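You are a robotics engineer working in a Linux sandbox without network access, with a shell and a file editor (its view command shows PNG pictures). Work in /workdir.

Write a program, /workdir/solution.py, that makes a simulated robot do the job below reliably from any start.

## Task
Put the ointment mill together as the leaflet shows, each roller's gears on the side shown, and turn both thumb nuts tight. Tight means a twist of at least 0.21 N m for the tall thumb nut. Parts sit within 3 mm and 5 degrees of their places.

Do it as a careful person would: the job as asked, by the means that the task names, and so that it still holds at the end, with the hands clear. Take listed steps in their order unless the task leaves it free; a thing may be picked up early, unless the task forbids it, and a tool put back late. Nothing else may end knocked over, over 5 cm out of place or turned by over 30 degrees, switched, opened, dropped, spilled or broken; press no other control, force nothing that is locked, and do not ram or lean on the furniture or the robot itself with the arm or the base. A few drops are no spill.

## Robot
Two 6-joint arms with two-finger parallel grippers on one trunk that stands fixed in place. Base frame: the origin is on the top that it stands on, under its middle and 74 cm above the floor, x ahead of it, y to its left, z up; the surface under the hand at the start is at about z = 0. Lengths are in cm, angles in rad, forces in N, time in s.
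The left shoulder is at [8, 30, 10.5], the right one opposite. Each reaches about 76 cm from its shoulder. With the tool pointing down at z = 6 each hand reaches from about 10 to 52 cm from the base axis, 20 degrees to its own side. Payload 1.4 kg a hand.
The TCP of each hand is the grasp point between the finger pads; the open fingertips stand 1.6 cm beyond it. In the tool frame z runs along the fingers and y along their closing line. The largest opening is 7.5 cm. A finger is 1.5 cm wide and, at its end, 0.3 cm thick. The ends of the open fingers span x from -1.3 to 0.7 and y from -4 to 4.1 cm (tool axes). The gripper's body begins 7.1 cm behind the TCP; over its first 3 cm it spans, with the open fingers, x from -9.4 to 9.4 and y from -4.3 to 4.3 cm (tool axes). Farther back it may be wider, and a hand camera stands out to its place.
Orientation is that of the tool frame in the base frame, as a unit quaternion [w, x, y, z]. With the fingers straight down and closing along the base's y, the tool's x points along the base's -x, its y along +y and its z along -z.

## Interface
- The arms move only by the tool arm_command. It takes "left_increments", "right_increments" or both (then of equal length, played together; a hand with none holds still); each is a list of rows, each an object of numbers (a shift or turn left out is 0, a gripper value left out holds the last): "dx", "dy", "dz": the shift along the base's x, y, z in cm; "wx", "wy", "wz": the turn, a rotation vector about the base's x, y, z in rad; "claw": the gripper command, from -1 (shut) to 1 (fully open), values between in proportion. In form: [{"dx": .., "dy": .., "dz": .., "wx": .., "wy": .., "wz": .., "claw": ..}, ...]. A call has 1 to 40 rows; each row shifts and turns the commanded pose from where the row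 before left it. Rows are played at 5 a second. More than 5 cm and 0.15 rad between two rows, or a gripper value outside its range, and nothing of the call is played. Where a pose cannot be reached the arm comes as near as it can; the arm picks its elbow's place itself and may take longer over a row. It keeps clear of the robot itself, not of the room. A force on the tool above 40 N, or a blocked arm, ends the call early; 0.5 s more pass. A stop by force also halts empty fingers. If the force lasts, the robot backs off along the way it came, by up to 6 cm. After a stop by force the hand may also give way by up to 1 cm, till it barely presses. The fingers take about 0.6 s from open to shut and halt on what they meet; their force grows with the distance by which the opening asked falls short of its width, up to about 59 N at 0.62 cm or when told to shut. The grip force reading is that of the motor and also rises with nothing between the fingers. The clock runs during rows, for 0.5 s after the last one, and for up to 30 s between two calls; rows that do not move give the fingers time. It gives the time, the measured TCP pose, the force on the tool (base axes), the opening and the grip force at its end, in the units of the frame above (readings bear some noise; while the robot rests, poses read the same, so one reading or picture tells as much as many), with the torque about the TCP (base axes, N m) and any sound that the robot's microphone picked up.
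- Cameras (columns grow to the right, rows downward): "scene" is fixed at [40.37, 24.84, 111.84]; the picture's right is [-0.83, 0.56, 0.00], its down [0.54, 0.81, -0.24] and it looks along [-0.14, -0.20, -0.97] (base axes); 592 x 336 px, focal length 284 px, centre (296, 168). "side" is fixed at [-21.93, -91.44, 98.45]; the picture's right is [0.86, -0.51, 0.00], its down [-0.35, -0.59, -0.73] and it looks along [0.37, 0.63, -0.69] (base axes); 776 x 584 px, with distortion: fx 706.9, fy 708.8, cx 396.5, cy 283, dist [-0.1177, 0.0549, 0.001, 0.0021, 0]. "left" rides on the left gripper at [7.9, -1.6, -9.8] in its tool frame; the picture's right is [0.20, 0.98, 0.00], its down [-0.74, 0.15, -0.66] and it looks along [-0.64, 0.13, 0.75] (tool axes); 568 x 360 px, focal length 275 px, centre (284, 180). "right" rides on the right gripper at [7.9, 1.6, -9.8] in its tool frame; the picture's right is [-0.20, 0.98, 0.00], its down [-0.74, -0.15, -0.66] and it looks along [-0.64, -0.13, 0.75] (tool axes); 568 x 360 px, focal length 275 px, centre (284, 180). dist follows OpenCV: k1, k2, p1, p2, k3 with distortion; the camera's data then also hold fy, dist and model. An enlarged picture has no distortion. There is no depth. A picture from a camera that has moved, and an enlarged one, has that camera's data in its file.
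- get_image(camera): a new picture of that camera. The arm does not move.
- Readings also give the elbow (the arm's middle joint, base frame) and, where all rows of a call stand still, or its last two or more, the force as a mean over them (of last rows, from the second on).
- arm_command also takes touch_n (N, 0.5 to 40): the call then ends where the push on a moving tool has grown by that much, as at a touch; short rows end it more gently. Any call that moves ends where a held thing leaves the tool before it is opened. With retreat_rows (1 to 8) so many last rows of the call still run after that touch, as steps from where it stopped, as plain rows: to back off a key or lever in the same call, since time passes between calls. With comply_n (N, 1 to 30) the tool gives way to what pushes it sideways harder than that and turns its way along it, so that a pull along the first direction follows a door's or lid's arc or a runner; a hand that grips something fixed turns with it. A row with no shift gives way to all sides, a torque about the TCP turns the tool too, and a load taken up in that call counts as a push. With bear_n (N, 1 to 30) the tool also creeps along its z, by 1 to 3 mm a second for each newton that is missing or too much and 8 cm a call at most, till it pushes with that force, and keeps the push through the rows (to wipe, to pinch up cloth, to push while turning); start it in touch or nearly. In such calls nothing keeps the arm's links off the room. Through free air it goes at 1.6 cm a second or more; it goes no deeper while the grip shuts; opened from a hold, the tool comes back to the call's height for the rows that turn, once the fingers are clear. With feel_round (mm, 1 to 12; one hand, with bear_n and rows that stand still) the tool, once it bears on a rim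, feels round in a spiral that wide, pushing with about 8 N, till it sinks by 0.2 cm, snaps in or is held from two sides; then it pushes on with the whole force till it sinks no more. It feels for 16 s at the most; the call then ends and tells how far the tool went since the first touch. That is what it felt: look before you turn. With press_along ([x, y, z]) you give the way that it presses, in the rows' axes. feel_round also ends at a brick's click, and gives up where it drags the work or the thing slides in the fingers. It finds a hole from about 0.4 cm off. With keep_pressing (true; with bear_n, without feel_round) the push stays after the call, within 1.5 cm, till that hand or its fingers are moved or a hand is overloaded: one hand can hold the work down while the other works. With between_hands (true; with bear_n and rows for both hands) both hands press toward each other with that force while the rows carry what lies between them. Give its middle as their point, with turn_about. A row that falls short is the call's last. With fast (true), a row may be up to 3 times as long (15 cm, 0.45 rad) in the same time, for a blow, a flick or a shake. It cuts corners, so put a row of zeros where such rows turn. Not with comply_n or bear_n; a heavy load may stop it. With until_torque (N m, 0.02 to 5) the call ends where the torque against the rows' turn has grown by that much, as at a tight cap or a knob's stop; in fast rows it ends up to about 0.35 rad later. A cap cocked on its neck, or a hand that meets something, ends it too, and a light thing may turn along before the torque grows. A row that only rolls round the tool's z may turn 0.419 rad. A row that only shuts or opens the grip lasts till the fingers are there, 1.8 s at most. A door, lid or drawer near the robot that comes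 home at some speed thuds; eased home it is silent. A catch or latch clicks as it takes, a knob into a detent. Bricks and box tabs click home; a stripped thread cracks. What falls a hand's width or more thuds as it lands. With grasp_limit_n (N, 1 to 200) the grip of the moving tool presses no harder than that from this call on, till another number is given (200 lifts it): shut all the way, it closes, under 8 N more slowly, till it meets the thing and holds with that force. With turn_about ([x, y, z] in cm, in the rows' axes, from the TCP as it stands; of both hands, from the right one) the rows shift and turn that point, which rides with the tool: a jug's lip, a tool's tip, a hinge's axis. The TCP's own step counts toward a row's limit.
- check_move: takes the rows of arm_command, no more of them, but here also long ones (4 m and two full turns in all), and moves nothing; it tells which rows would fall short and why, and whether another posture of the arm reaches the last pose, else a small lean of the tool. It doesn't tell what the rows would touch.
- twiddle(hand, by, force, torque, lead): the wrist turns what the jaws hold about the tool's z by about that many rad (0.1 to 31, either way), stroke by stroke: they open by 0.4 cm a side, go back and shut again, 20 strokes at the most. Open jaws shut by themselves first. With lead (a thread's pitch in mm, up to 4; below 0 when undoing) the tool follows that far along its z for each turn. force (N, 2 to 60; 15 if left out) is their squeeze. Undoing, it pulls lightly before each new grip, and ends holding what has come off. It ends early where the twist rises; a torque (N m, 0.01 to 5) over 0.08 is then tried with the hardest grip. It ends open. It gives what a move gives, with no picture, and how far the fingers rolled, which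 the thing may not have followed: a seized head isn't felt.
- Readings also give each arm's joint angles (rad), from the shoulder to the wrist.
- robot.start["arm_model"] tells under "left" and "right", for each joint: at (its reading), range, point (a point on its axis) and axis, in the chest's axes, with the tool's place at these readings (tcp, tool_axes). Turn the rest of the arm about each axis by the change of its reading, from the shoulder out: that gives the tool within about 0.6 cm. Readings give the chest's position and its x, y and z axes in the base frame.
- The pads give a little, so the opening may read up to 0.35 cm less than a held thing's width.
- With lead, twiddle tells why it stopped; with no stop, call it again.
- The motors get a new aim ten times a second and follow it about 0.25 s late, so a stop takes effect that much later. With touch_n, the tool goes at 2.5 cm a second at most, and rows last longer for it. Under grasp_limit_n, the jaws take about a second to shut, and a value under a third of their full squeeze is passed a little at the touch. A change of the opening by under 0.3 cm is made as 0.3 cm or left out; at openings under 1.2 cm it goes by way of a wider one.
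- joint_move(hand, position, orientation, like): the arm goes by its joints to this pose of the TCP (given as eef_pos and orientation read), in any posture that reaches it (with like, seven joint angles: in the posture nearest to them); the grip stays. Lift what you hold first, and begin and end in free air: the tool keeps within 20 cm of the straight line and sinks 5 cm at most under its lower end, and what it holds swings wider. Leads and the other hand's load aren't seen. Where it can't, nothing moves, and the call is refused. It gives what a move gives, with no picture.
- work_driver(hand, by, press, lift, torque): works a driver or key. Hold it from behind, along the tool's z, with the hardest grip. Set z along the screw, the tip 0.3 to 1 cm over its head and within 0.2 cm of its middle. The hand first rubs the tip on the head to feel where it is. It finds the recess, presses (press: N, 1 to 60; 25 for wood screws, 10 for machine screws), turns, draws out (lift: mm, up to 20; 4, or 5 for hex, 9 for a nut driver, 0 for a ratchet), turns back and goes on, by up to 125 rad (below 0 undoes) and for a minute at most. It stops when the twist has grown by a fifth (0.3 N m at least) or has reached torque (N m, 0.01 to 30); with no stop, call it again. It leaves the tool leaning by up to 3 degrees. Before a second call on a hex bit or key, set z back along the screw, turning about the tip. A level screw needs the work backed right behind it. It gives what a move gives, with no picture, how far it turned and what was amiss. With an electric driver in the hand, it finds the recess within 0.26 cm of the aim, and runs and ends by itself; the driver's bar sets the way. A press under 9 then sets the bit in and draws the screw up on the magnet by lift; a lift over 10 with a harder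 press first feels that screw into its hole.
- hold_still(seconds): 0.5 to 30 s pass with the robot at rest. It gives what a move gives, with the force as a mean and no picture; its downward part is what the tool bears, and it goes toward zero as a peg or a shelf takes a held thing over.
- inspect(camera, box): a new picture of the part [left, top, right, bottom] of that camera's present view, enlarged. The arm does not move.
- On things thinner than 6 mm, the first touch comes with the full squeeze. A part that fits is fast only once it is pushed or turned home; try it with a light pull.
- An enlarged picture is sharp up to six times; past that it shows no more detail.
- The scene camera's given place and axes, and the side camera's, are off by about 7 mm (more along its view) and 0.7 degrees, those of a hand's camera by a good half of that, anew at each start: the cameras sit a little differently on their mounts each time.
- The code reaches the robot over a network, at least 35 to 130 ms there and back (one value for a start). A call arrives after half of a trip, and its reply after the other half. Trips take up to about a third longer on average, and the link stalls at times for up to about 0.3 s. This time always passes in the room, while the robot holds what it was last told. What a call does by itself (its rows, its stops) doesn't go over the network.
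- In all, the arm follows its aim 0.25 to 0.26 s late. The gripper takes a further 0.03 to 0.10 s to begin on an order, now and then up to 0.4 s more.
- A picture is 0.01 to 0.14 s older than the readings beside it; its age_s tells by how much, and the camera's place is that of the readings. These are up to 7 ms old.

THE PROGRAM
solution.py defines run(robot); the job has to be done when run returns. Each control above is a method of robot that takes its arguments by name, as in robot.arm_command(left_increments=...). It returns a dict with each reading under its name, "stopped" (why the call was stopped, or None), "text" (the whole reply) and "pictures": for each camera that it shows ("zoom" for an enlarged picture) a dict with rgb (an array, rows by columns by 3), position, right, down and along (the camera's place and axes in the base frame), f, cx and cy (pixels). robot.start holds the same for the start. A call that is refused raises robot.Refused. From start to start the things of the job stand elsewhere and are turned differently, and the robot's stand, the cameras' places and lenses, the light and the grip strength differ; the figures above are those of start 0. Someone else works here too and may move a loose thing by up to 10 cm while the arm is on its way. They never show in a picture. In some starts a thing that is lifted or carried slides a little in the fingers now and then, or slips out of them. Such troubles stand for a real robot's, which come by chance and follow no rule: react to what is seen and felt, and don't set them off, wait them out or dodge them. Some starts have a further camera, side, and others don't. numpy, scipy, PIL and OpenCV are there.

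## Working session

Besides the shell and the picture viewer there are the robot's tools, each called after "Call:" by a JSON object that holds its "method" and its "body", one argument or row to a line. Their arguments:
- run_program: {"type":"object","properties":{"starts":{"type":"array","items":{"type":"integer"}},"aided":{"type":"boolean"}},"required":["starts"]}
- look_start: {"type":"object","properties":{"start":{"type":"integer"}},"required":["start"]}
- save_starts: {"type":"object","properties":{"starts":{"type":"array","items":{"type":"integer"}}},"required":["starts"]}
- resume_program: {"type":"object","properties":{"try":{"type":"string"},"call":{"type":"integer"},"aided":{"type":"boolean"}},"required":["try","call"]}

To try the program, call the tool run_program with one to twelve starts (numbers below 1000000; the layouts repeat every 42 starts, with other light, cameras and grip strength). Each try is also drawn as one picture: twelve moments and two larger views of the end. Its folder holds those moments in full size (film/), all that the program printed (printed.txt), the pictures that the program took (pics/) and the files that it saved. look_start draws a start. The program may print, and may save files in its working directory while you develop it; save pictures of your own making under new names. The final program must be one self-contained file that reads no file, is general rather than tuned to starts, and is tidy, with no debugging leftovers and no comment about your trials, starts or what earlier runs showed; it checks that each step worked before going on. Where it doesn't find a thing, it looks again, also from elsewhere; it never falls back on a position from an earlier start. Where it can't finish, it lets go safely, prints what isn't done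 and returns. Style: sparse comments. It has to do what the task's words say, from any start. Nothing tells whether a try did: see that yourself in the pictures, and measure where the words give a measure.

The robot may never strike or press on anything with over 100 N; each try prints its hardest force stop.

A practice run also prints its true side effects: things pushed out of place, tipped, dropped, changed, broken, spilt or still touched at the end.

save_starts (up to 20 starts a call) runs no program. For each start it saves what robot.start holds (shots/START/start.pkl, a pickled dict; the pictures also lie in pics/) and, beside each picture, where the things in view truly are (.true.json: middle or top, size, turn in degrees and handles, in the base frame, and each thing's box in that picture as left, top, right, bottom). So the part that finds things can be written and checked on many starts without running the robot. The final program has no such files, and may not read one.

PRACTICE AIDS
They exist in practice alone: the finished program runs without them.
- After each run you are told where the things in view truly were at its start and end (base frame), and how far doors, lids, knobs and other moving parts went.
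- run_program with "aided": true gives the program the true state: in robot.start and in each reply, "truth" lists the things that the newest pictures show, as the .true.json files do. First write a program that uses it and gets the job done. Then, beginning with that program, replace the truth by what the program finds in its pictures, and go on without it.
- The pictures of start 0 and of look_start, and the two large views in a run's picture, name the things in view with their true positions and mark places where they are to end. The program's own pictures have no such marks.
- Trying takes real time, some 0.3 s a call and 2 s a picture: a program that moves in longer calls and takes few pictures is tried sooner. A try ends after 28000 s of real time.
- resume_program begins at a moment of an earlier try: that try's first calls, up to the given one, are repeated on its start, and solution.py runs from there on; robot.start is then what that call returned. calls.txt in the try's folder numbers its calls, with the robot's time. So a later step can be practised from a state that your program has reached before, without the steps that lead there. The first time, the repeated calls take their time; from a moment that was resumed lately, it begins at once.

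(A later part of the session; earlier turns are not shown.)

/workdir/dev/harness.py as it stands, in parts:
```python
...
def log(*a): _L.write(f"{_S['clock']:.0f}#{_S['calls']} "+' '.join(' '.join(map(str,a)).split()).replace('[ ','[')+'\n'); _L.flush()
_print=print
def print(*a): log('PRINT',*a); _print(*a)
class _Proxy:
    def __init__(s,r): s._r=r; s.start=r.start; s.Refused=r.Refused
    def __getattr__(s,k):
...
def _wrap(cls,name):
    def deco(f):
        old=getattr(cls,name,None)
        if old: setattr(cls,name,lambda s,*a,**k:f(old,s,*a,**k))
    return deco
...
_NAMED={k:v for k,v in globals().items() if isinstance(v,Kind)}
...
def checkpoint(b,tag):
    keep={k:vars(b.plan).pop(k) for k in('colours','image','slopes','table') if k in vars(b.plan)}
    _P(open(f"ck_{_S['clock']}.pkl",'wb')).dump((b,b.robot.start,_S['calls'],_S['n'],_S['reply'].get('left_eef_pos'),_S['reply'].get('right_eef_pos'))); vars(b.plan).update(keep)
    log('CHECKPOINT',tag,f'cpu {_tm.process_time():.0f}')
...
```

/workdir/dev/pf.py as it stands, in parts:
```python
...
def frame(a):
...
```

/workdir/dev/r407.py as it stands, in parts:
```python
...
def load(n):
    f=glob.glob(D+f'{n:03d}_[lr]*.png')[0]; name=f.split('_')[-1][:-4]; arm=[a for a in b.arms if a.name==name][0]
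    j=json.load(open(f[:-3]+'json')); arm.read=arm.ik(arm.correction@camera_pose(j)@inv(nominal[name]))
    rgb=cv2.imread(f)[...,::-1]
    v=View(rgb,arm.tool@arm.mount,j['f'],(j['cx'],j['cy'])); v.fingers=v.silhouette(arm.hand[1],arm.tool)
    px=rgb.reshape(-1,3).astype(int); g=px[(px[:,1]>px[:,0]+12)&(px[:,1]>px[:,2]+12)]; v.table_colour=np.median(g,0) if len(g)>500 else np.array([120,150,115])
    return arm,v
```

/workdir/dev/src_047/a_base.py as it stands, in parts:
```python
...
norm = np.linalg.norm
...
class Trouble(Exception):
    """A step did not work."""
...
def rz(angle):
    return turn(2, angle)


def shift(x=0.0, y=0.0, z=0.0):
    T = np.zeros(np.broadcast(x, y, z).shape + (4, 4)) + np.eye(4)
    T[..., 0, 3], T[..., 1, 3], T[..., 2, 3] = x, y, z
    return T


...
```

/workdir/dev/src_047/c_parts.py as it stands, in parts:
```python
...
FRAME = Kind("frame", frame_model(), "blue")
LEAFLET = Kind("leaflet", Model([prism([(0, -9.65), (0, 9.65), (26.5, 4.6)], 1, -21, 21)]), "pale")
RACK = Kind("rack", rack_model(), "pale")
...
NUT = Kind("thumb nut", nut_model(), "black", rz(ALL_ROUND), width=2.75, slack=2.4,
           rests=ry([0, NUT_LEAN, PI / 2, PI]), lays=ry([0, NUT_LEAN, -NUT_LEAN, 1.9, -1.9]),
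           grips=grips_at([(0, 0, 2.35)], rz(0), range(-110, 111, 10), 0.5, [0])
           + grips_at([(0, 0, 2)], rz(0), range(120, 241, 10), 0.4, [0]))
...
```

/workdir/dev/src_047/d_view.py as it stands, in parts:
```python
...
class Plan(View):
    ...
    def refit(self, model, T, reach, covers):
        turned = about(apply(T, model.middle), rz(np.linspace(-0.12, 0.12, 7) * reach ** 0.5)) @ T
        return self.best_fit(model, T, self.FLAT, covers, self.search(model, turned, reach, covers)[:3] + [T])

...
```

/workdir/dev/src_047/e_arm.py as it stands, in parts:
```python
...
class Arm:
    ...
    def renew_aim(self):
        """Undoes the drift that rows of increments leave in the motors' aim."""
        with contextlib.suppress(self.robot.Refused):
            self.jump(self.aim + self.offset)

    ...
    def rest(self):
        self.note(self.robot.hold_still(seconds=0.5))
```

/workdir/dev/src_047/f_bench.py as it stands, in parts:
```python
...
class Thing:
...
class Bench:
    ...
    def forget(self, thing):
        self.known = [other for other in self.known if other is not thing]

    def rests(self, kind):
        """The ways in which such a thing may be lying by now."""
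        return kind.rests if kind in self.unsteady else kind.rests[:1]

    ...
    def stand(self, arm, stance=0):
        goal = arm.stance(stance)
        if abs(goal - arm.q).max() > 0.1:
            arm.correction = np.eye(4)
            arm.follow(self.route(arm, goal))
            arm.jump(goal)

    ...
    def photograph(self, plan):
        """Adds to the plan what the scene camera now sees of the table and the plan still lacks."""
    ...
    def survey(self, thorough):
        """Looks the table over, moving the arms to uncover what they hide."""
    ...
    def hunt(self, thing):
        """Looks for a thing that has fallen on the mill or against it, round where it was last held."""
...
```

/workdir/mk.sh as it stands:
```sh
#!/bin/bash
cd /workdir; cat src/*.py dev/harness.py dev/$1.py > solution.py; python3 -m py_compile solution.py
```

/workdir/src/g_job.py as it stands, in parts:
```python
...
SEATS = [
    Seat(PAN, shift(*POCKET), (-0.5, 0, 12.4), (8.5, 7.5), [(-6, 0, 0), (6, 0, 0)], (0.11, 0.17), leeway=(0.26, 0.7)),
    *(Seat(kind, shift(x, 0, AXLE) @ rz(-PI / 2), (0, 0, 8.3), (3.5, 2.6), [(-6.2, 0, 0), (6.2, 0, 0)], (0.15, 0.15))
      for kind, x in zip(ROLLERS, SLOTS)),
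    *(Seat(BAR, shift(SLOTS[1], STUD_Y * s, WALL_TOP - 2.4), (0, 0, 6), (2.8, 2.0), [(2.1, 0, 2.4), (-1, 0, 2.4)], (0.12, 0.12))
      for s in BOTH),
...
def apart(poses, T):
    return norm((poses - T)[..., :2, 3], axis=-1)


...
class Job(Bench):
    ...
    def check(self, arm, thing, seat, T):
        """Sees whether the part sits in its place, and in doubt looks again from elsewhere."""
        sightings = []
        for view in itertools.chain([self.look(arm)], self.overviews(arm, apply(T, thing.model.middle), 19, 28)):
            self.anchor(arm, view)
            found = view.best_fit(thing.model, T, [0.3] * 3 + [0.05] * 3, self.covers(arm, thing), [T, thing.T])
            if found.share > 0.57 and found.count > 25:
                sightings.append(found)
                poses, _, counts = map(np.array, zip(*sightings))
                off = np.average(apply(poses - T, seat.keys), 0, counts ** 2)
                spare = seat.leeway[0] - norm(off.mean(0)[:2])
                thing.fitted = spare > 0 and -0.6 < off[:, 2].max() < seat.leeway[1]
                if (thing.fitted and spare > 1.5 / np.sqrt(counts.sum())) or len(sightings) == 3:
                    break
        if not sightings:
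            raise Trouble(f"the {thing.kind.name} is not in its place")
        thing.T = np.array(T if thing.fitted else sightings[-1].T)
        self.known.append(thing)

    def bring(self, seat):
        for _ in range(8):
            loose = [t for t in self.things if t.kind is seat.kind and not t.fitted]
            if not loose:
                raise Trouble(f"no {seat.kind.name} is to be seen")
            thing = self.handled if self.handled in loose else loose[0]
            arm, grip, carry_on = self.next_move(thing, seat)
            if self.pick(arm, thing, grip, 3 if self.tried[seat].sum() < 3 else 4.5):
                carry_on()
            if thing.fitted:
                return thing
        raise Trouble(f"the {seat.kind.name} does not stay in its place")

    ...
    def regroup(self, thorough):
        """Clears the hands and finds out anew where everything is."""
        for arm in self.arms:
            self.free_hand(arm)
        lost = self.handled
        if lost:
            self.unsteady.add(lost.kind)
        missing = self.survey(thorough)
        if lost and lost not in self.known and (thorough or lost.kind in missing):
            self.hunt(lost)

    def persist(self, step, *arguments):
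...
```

View /workdir/dev/m.png

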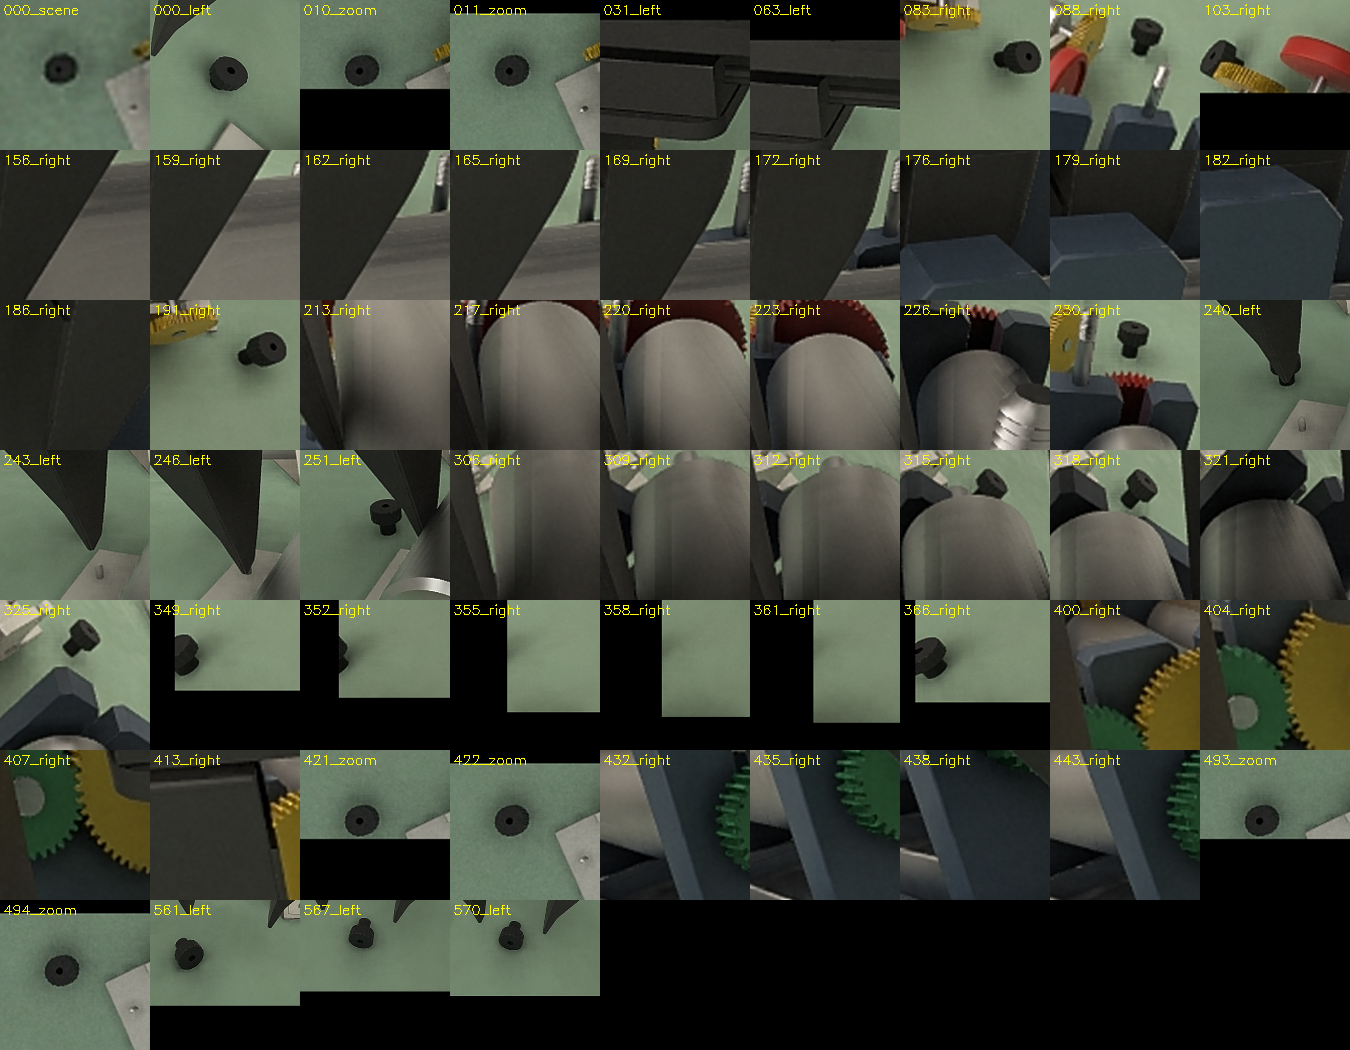

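```bash
cd /workdir && cat dev/ed.py && python - <<'EOF'
def sub(f,a,b):
    s=open(f).read(); assert s.count(a)==1,(a,s.count(a)); open(f,'w').write(s.replace(a,b))
g='src/g_job.py'; f='src/f_bench.py'
sub(f,'''    def rests(self, kind):
''','''    def remember(self, thing, T, fitted):
        self.forget(thing)
        thing.T, thing.fitted = np.array(T), fitted
        self.known.append(thing)

    def rests(self, kind):
''')
sub(g,'''                thing.fitted = spare > 0 and -0.6 < off[:, 2].max() < seat.leeway[1]
                if (thing.fitted and spare''','''                seated = spare > 0 and -0.6 < off[:, 2].max() < seat.leeway[1]
                if (seated and spare''')
sub(g,'''        thing.T = np.array(T if thing.fitted else sightings[-1].T)
        self.known.append(thing)
''','''        self.remember(thing, T if seated else sightings[-1].T, seated)
''')
sub(g,'''            thing = self.handled if self.handled in loose else loose[0]
            arm, grip, carry_on''','''            thing, T = self.handled if self.handled in loose else loose[0], self.frame.T @ seat.T
            if thing.kind is NUT and norm((thing.T - T)[:3, 2:]) < 0.8:  # once on its stud, it is held by the thread
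                self.remember(thing, T, fitted=True)
                return thing
            arm, grip, carry_on''')
sub(g,'''        if lost and lost not in self.known and (thorough or lost.kind in missing):
            self.hunt(lost)
''','''        if lost and lost not in self.known:
            deceptive = lost.kind is NUT and apart(lost.T, self.frame.T) < 11  # a nut on the mill may seem to lie beside it
            if thorough or deceptive or lost.kind in missing:
                self.hunt(lost)
''')
EOF
diff <(cat dev/src_047/*.py) <(cat src/*.py); ls runs/045_start385/ck_* runs/046_start391/ck_* 2>/dev/null | head -30; grep CHECKPOINT runs/045_start38[5-6]/log.txt; awk '{ if (length($0)>130) print FILENAME": "FNR }' src/*.py
```

```text
def sub(f,a,b,n=1):
    p='/workdir/'+('' if '/' in f else 'src/')+f; s=open(p).read()
    assert s.count(a)>=1,('missing',f,a[:70]); assert n==0 or s.count(a)==n,('many',s.count(a),f,a[:70])
    open(p,'w').write(s.replace(a,b))
def span(f,a,z,b):
    p='/workdir/'+('' if '/' in f else 'src/')+f; s=open(p).read(); assert s.count(a)==1,(s.count(a),f,a); i=s.index(a); j=s.index(z,i+1) if z else len(s)
    open(p,'w').write(s[:i]+b+s[j:])
994a995,999
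>     def remember(self, thing, T, fitted):
>         self.forget(thing)
>         thing.T, thing.fitted = np.array(T), fitted
>         self.known.append(thing)
> 
1689,1690c1694,1695
<                 thing.fitted = spare > 0 and -0.6 < off[:, 2].max() < seat.leeway[1]
<                 if (thing.fitted and spare > 1.5 / np.sqrt(counts.sum())) or len(sightings) == 3:
---
>                 seated = spare > 0 and -0.6 < off[:, 2].max() < seat.leeway[1]
>                 if (seated and spare > 1.5 / np.sqrt(counts.sum())) or len(sightings) == 3:
1694,1695c1699
<         thing.T = np.array(T if thing.fitted else sightings[-1].T)
<         self.known.append(thing)
---
>         self.remember(thing, T if seated else sightings[-1].T, seated)
1702c1706,1709
<             thing = self.handled if self.handled in loose else loose[0]
---
>             thing, T = self.handled if self.handled in loose else loose[0], self.frame.T @ seat.T
>             if thing.kind is NUT and norm((thing.T - T)[:3, 2:]) < 0.8:  # once on its stud, it is held by the thread
>                 self.remember(thing, T, fitted=True)
>                 return thing
1817,1818c1824,1827
<         if lost and lost not in self.known and (thorough or lost.kind in missing):
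<             self.hunt(lost)
---
>         if lost and lost not in self.known:
>             deceptive = lost.kind is NUT and apart(lost.T, self.frame.T) < 11  # a nut on the mill may seem to lie beside it
>             if thorough or deceptive or lost.kind in missing:
>                 self.hunt(lost)
runs/045_start385/ck_1304.6.pkl
runs/045_start385/ck_165.9.pkl
runs/045_start385/ck_300.5.pkl
runs/045_start385/ck_364.1.pkl
runs/045_start385/ck_447.7.pkl
runs/045_start385/ck_514.1.pkl
runs/045_start385/ck_798.0.pkl
runs/045_start385/ck_984.2.pkl
runs/045_start385/log.txt:166#69 CHECKPOINT 0 cpu 23
runs/045_start385/log.txt:300#155 CHECKPOINT 1 cpu 53
runs/045_start385/log.txt:364#193 CHECKPOINT 2 cpu 66
runs/045_start385/log.txt:448#246 CHECKPOINT 3 cpu 81
runs/045_start385/log.txt:514#288 CHECKPOINT 4 cpu 95
runs/045_start385/log.txt:798#430 CHECKPOINT 5 cpu 163
runs/045_start385/log.txt:984#530 CHECKPOINT 6 cpu 202
runs/045_start385/log.txt:1305#690 CHECKPOINT 9 cpu 253
runs/045_start386/log.txt:245#91 CHECKPOINT 0 cpu 57
runs/045_start386/log.txt:402#177 CHECKPOINT 1 cpu 96
runs/045_start386/log.txt:479#221 CHECKPOINT 2 cpu 110
runs/045_start386/log.txt:597#283 CHECKPOINT 3 cpu 130
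runs/045_start386/log.txt:665#328 CHECKPOINT 4 cpu 144
runs/045_start386/log.txt:989#457 CHECKPOINT 5 cpu 228
```

```bash
cd /workdir && cat > dev/x3.py <<'EOF'
_once=set()
@_wrap(Job,'check')
def _f(old,s,arm,thing,seat,T):
    if seat is SEATS[7] and 7 not in _once: _once.add(7); raise Trouble('test: not seen')
    return old(s,arm,thing,seat,T)
@_wrap(Job,'enter')
def _f(old,s,arm,seat,T):
    old(s,arm,seat,T)
    if seat is SEATS[8] and 8 not in _once: _once.add(8); checkpoint(s,'held'); raise Trouble('test: stopped')
def run(robot):
    r=_NAMED['robot']=_Proxy(robot); r.start=_pk.load(open('/workdir/shots/407/start.pkl','rb'))
    try:
        b=Job(r); F,cal=_pk.load(open('/workdir/dev/cal407.pkl','rb'))
        for a,(o,m) in zip(b.arms,cal): a.offset,a.mount=o,m; a.rest(); a.aim=a.read; a.renew_aim()
        b.frame=Thing(FRAME,F); b.known=[b.frame,Thing(RACK,shift(25.6,10.45)@rz(np.radians(-34)))]
        for s in SEATS[:7]:
            t=Thing(s.kind,F@s.T); t.fitted=True; b.known.append(t)
        b.things=list(b.known)
        for a in b.arms: b.stand(a)
        plan=b.photograph(None); T=plan.refit(FRAME.model,F,5,[(t.model,t.T,0) for t in b.known[2:]]).T
        b.scene_shift=shift(*(F-T)[:2,3]); log('shift',b.scene_shift[:3,3])
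        b.survey(True); b.known+=[t for t in b.things if t.kind is LEAFLET]; b.done=7
        for seat in SEATS[7:]:
            b.persist(b.install,seat)
        for arm in b.arms: b.stand(arm)
        log('DONE')
    except BaseException: log('EXC',_tb.format_exc()); _print(_tb.format_exc()[-300:])
EOF
sed -i "s/checkpoint(s,'held'); //" dev/x3.py; ./mk.sh x3; sed -n 503,507p runs/047_start407/calls.txt
```

```text
503 951.9 s arm_command
504 952.7 s joint_move
505 953.8 s hold_still
506 953.9 s get_image
507 960.0 s arm_command
```

Call:
{"method": "resume_program", "body": {
  "try": "047_start407",
  "call": 506,
  "aided": true
}}

```text
start 407: the program ran to its end; ended at 2065 s after 570 calls; force stops 0; side effects: none; picture: runs/049_start407/film.png
truly, at the start (base frame, cm): drip pan middle [22.6, -31.5, 0.9], turned 87.0 degrees; outlet chute middle [44.9, -33.7, 3.3], turned 8.0 degrees; feed hopper middle [16.1, -53.4, 1.9], turned -53.0 degrees; bearing bar middle [37.8, -50.0, 1.8], turned 5.0 degrees; bearing bar middle [45.9, -44.9, 1.8], turned -48.0 degrees; red geared roller middle [26.2, 8.1, 3.9], turned -34.0 degrees; yellow geared roller middle [29.6, 14.9, 3.9], turned -34.0 degrees; green geared roller middle [21.3, 2.4, 3.9], turned -34.0 degrees; tall thumb nut middle [43.0, 17.7, 1.5], turned 132.0 degrees; tall thumb nut middle [39.3, 31.9, 1.5], turned 103.0 degrees; ointment mill frame middle [30.4, -15.0, 7.2], turned -90.0 degrees; roller draining rack middle [26.8, 10.7, 2.3], turned -34.0 degrees; leaflet middle [66.6, -14.7, 13.3], turned -91.0 degrees; cream base tub middle [69.9, 45.0, 7.0], turned -78.0 degrees
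truly, at the end (base frame, cm): drip pan middle [32.7, -15.1, 3.9], turned -90.0 degrees; outlet chute middle [23.5, -14.9, 6.3], turned -90.0 degrees; feed hopper middle [35.0, -14.9, 12.6], turned 90.0 degrees; bearing bar middle [32.9, -21.2, 10.9], turned -90.0 degrees; bearing bar middle [32.9, -8.8, 10.9], turned -90.0 degrees; red geared roller middle [37.1, -15.9, 8.5], turned -90.0 degrees; yellow geared roller middle [32.8, -14.9, 8.5], turned -90.0 degrees; green geared roller middle [28.7, -14.9, 8.5], turned -90.0 degrees; tall thumb nut middle [35.0, -21.2, 14.6], turned 36.0 degrees; tall thumb nut middle [35.0, -8.7, 14.6], turned -2.0 degrees
```

```bash
cd /workdir; grep -E "TROUBLE|HUNT|CHECK|MOVE|EXC|DONE|STOPPED|identify|TWIST True|FRAMEFIT" runs/049_start407/log.txt | cut -c1-220; ls runs | tail -3
```

```text
966#12 FRAMEFIT [1.77 0.26 0. -0. -0. -0.01] 0.6447455230323108
966#18 FRAMEFIT [-0.1 -0.02 0. 0. -0. -0. ] 0.738323618579636
966#18 FRAMEFIT [0.08 0.16 0. 0. 0. -0.01] 0.7567499558653152
966#18 FRAMEFIT [-0. 0.01 -0. -0. 0. -0. ] 0.7063719615961268
966#18 identify v1 4s missing [] frame@[29.2 -15.3]-0 rack@[25.6 10.4]-34 drip pan@[31.4 -15.3]-0 red g@[35.9 -16.2]-90 yellow@[31.7 -15.3]-90 green@[27.5 -15.3]-90 bearing bar@[31.7 -9. ]-0 bearing bar@[31.7 -21.5]-0 ho
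987#25 FRAMEFIT [-0.11 -0.01 0. 0. -0. -0. ] 0.745331299011173
987#25 FRAMEFIT [0.08 0.16 0. 0. 0. -0.01] 0.7573318772914033
987#25 FRAMEFIT [0.6 0.68 -0. -0. 0. -0.01] 0.793238993919692
987#25 identify v2 4s missing [] frame@[29.2 -15.3]-0 rack@[25.6 10.4]-34 drip pan@[31.4 -15.3]-0 red g@[35.9 -16.2]-90 yellow@[31.7 -15.3]-90 green@[27.5 -15.3]-90 bearing bar@[31.7 -9. ]-0 bearing bar@[31.7 -21.5]-0 ho
999#28 FRAMEFIT [-0.1 -0.02 0. 0. -0. -0. ] 0.7400470978335488
999#28 FRAMEFIT [0.08 0.16 0. 0. 0. -0.01] 0.7563126457989315
999#28 FRAMEFIT [-0. 0.01 -0. -0. 0. -0. ] 0.7064072243275522
999#28 identify v3 5s missing [] frame@[29.2 -15.3]-0 rack@[25.6 10.4]-34 drip pan@[31.4 -15.3]-0 red g@[35.9 -16.2]-90 yellow@[31.7 -15.3]-90 green@[27.5 -15.3]-90 bearing bar@[31.7 -9. ]-0 bearing bar@[31.7 -21.5]-0 ho
1009#30 FRAMEFIT [-0.1 -0.02 0. 0. -0. -0. ] 0.7392968848269497
1009#30 FRAMEFIT [0.08 0.16 0. 0. 0. -0.01] 0.7559517149850619
1009#30 FRAMEFIT [0.01 0.64 -0. 0. 0. -0. ] 0.762228471406903
1009#30 identify v4 4s missing [] frame@[29.2 -15.3]-0 rack@[25.6 10.4]-34 drip pan@[31.4 -15.3]-0 red g@[35.9 -16.2]-90 yellow@[31.7 -15.3]-90 green@[27.5 -15.3]-90 bearing bar@[31.7 -9. ]-0 bearing bar@[31.7 -21.5]-0 h
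1009#30 MOVE thumb nut left grip [-0.5 0. 3.2] [0.5 -0. -0.87] from [38.7 31.8 -0. ] tilt 0 to [33.8 -9. 13.7] 1.0 fit_in
1026#36 MOVE thumb nut left grip [0.5 0. 3.2] [-0.5 0. -0.87] from [45.6 35.4 0.8] tilt 69 to [46.9 -5.5 0. ] 1.0 put_down
1040#42 MOVE thumb nut left grip [-0.6 0. 3.1] [0.64 0. -0.77] from [44.7 36.9 0.6] tilt 69 to [33.8 -9. 13.7] 1.0 fit_in
1113#79 TROUBLE test: not seen
1127#90 FRAMEFIT [-0.1 -0.02 0. 0. -0. -0.01] 0.7479925288601553
1127#90 FRAMEFIT [0.08 0.17 0. 0. 0. -0.01] 0.7578762648221378
1127#90 FRAMEFIT [-0. -0.01 -0. 0. 0. 0. ] 0.7596076254015502
1127#90 identify v17 3s missing ['thumb nut'] frame@[29.2 -15.3]-0 rack@[25.6 10.4]-34 drip pan@[31.4 -15.3]-0 red g@[35.9 -16.2]-90 yellow@[31.7 -15.3]-90 green@[27.5 -15.3]-90 bearing bar@[31.7 -9. ]-0 bearing bar@[31.
1144#97 FRAMEFIT [-0.09 -0.02 0. 0. -0. -0.01] 0.7487877990449034
1144#97 FRAMEFIT [0.08 0.16 0. 0. 0. -0.01] 0.7562254556491391
1144#97 FRAMEFIT [0. 0. -0. 0. 0. 0.] 0.7595802760663519
1144#97 identify v18 3s missing ['thumb nut'] frame@[29.2 -15.3]-0 rack@[25.6 10.4]-34 drip pan@[31.4 -15.3]-0 red g@[35.9 -16.2]-90 yellow@[31.7 -15.3]-90 green@[27.5 -15.3]-90 bearing bar@[31.7 -9. ]-0 bearing bar@[31.
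1155#100 FRAMEFIT [-0.09 -0.02 0. 0. -0. -0.01] 0.7519644038362822
1155#100 FRAMEFIT [0.08 0.17 0. 0. 0. -0.01] 0.7560159743959838
1155#100 FRAMEFIT [0.3 0.08 -0. 0. 0. 0.02] 0.7663937961273505
1155#100 identify v19 3s missing ['thumb nut'] frame@[29.2 -15.3]-0 rack@[25.6 10.4]-34 drip pan@[31.4 -15.3]-0 red g@[35.9 -16.2]-90 yellow@[31.7 -15.3]-90 green@[27.5 -15.3]-90 bearing bar@[31.7 -9. ]-0 bearing bar@[31
1163#102 FRAMEFIT [-0.1 -0.02 0. 0. -0. -0.01] 0.7469963689398531
1163#102 FRAMEFIT [0.08 0.17 0. 0. 0. -0.01] 0.7560159743959838
1163#102 FRAMEFIT [0. 0. -0. 0. 0. 0.] 0.7595664652562241
1163#102 identify v20 3s missing ['thumb nut'] frame@[29.2 -15.3]-0 rack@[25.6 10.4]-34 drip pan@[31.4 -15.3]-0 red g@[35.9 -16.2]-90 yellow@[31.7 -15.3]-90 green@[27.5 -15.3]-90 bearing bar@[31.7 -9. ]-0 bearing bar@[31
1192#116 HUNT 20 thumb nut True 18s tilt 1 TRUE [4.6 6.2 15.2] yaw 42 tilt 0 mine-true [0.1 0. -0.3] myaw 117 frame [30.4, -15.0] -90
1506#267 TWIST True 1 0.53 z 13.20 TRUE [4.6 6.3 14.6] yaw -1 til
1517#276 TWIST True 1 0.85 z 13.20 TRUE [4.6 6.3 14.6] yaw -1 til
1522#279 MOVE thumb nut right grip [-0.6 0. 3.1] [0.64 -0. -0.77] from [42.3 17.5 -0. ] tilt 0 to [33.8 -21.5 13.7] 1.0 fit_in
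1575#312 TROUBLE test: stopped
1606#331 FRAMEFIT [-0.11 -0.02 0. 0. -0. -0. ] 0.7351148036282752
1606#331 FRAMEFIT [0.08 0.16 0. 0. 0. -0.01] 0.7495516409291874
1606#331 FRAMEFIT [0.76 0.06 0. -0. 0. 0. ] 0.8500425510368841
1606#331 identify v52 4s missing [] frame@[29.2 -15.3]-0 rack@[25.6 10.4]-34 drip pan@[31.4 -15.3]-0 red g@[35.9 -16.2]-90 yellow@[31.7 -15.3]-90 green@[27.5 -15.3]-90 bearing bar@[31.7 -9. ]-0 bearing bar@[31.7 -21.5]-0
1606#331 MOVE thumb nut right grip [-0.3 0. 3.3] [0.34 0. -0.94] from [48.8 -6.1 -0. ] tilt 0 to [33.8 -21.5 13.7] 1.0 fit_in
1672#366 CHECK thumb nut True looks 1 TRUE [4.6 -6.2 15.2] yaw 78 tilt 0 mine-true [-0. -0.1 -0.1] myaw 15 frame [30.4, -15.0] -90
1967#517 TWIST True 1 0.76 z 13.20 TRUE [4.6 -6.2 14.6] yaw 37 til
1978#526 TWIST True 1 0.85 z 13.20 TRUE [4.6 -6.2 14.6] yaw 36 til
1983#529 MOVE chute right grip [-0.1 4.9 6.1] [0.34 -0. -0.94] from [43.7 -34.5 0. ] tilt 0 to [22.2 -15.2 3. ] 1.0 fit_in
2051#567 CHECK chute True looks 1 TRUE [-6.9 0.1 6.3] yaw -90 tilt 0 mine-true [0.1 -0.1 -0. ] myaw -0 frame [30.4, -15.0] -90
2064#570 DONE
047_start413
047_start414
049_start407
```

View /workdir/runs/049_start407/film.png

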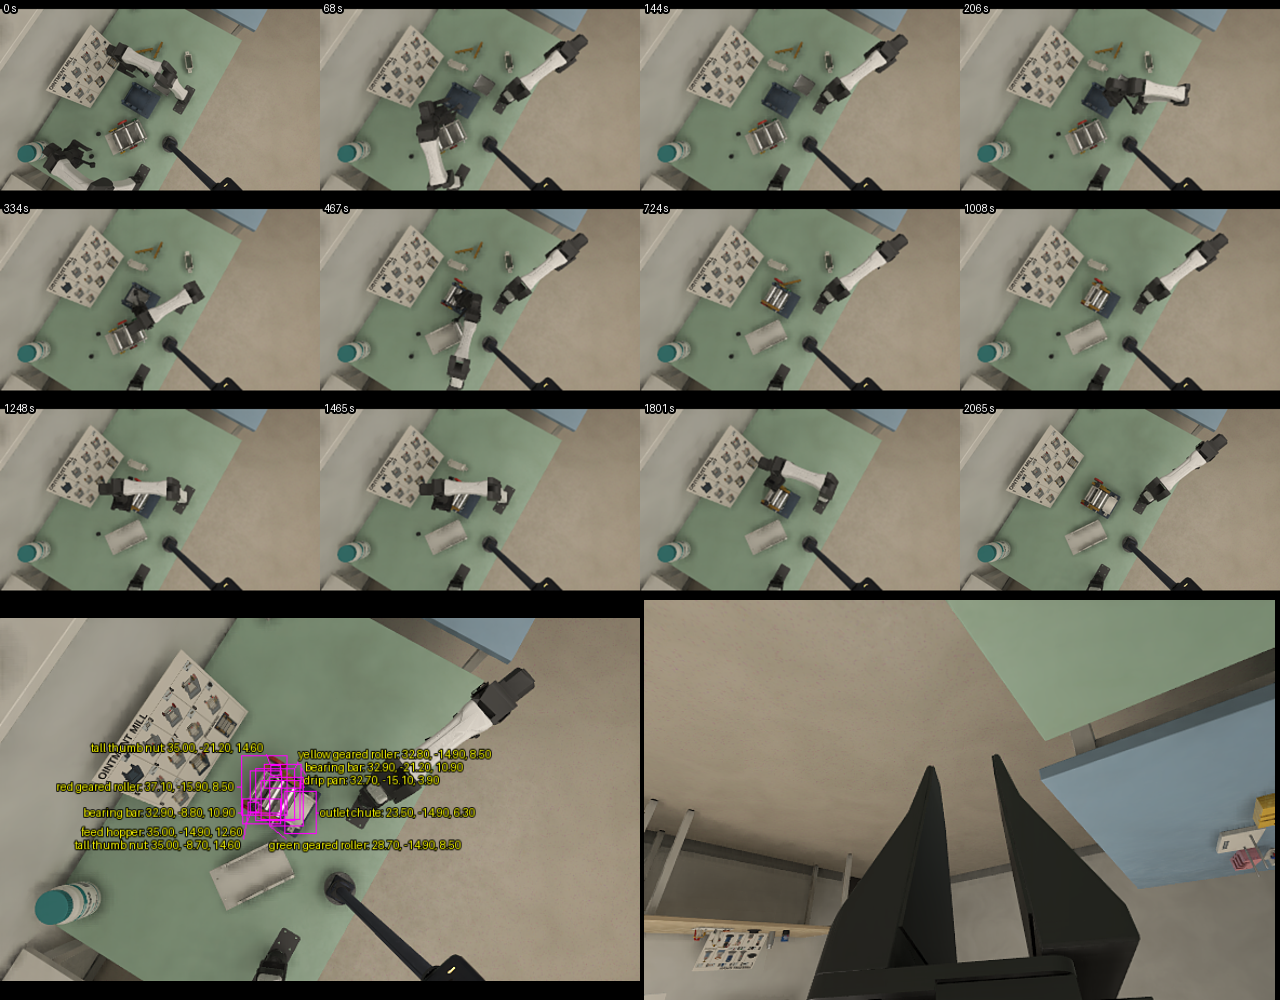

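```bash
cd /workdir && python - <<'EOF'
import sys; sys.path.insert(0,'dev')
from ed import sub
sub('g_job.py',"# once on its stud, it is held by the thread","# on its stud already: the thread may hold it")
EOF
cat src/*.py > solution.py && python -m py_compile solution.py && rm -rf dev/src_050 && mkdir dev/src_050 && cp src/*.py dev/src_050/ && grep -nE "open\(|pickle|/workdir|truth|imwrite|log\(" solution.py; python -m pyflakes solution.py 2>&1 | head; awk 'length($0)>130{print FNR}' solution.py; diff <(cat dev/src_047/*.py) solution.py
```

```text
461:        r, g, b = np.moveaxis(np.log((smooth + 6) / np.float32(self.table_colour + 6)), -1, 0)
622:        return np.log(np.median(red) / red.min()) - 0.12
python3.13: No module named pyflakes
994a995,999
>     def remember(self, thing, T, fitted):
>         self.forget(thing)
>         thing.T, thing.fitted = np.array(T), fitted
>         self.known.append(thing)
> 
1689,1690c1694,1695
<                 thing.fitted = spare > 0 and -0.6 < off[:, 2].max() < seat.leeway[1]
<                 if (thing.fitted and spare > 1.5 / np.sqrt(counts.sum())) or len(sightings) == 3:
---
>                 seated = spare > 0 and -0.6 < off[:, 2].max() < seat.leeway[1]
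>                 if (seated and spare > 1.5 / np.sqrt(counts.sum())) or len(sightings) == 3:
1694,1695c1699
<         thing.T = np.array(T if thing.fitted else sightings[-1].T)
<         self.known.append(thing)
---
>         self.remember(thing, T if seated else sightings[-1].T, seated)
1702c1706,1709
<             thing = self.handled if self.handled in loose else loose[0]
---
>             thing, T = self.handled if self.handled in loose else loose[0], self.frame.T @ seat.T
>             if thing.kind is NUT and norm((thing.T - T)[:3, 2:]) < 0.8:  # on its stud already: the thread may hold it
>                 self.remember(thing, T, fitted=True)
>                 return thing
1817,1818c1824,1827
<         if lost and lost not in self.known and (thorough or lost.kind in missing):
<             self.hunt(lost)
---
>         if lost and lost not in self.known:
>             deceptive = lost.kind is NUT and apart(lost.T, self.frame.T) < 11  # a nut on the mill may seem to lie beside it
>             if thorough or deceptive or lost.kind in missing:
>                 self.hunt(lost)
```

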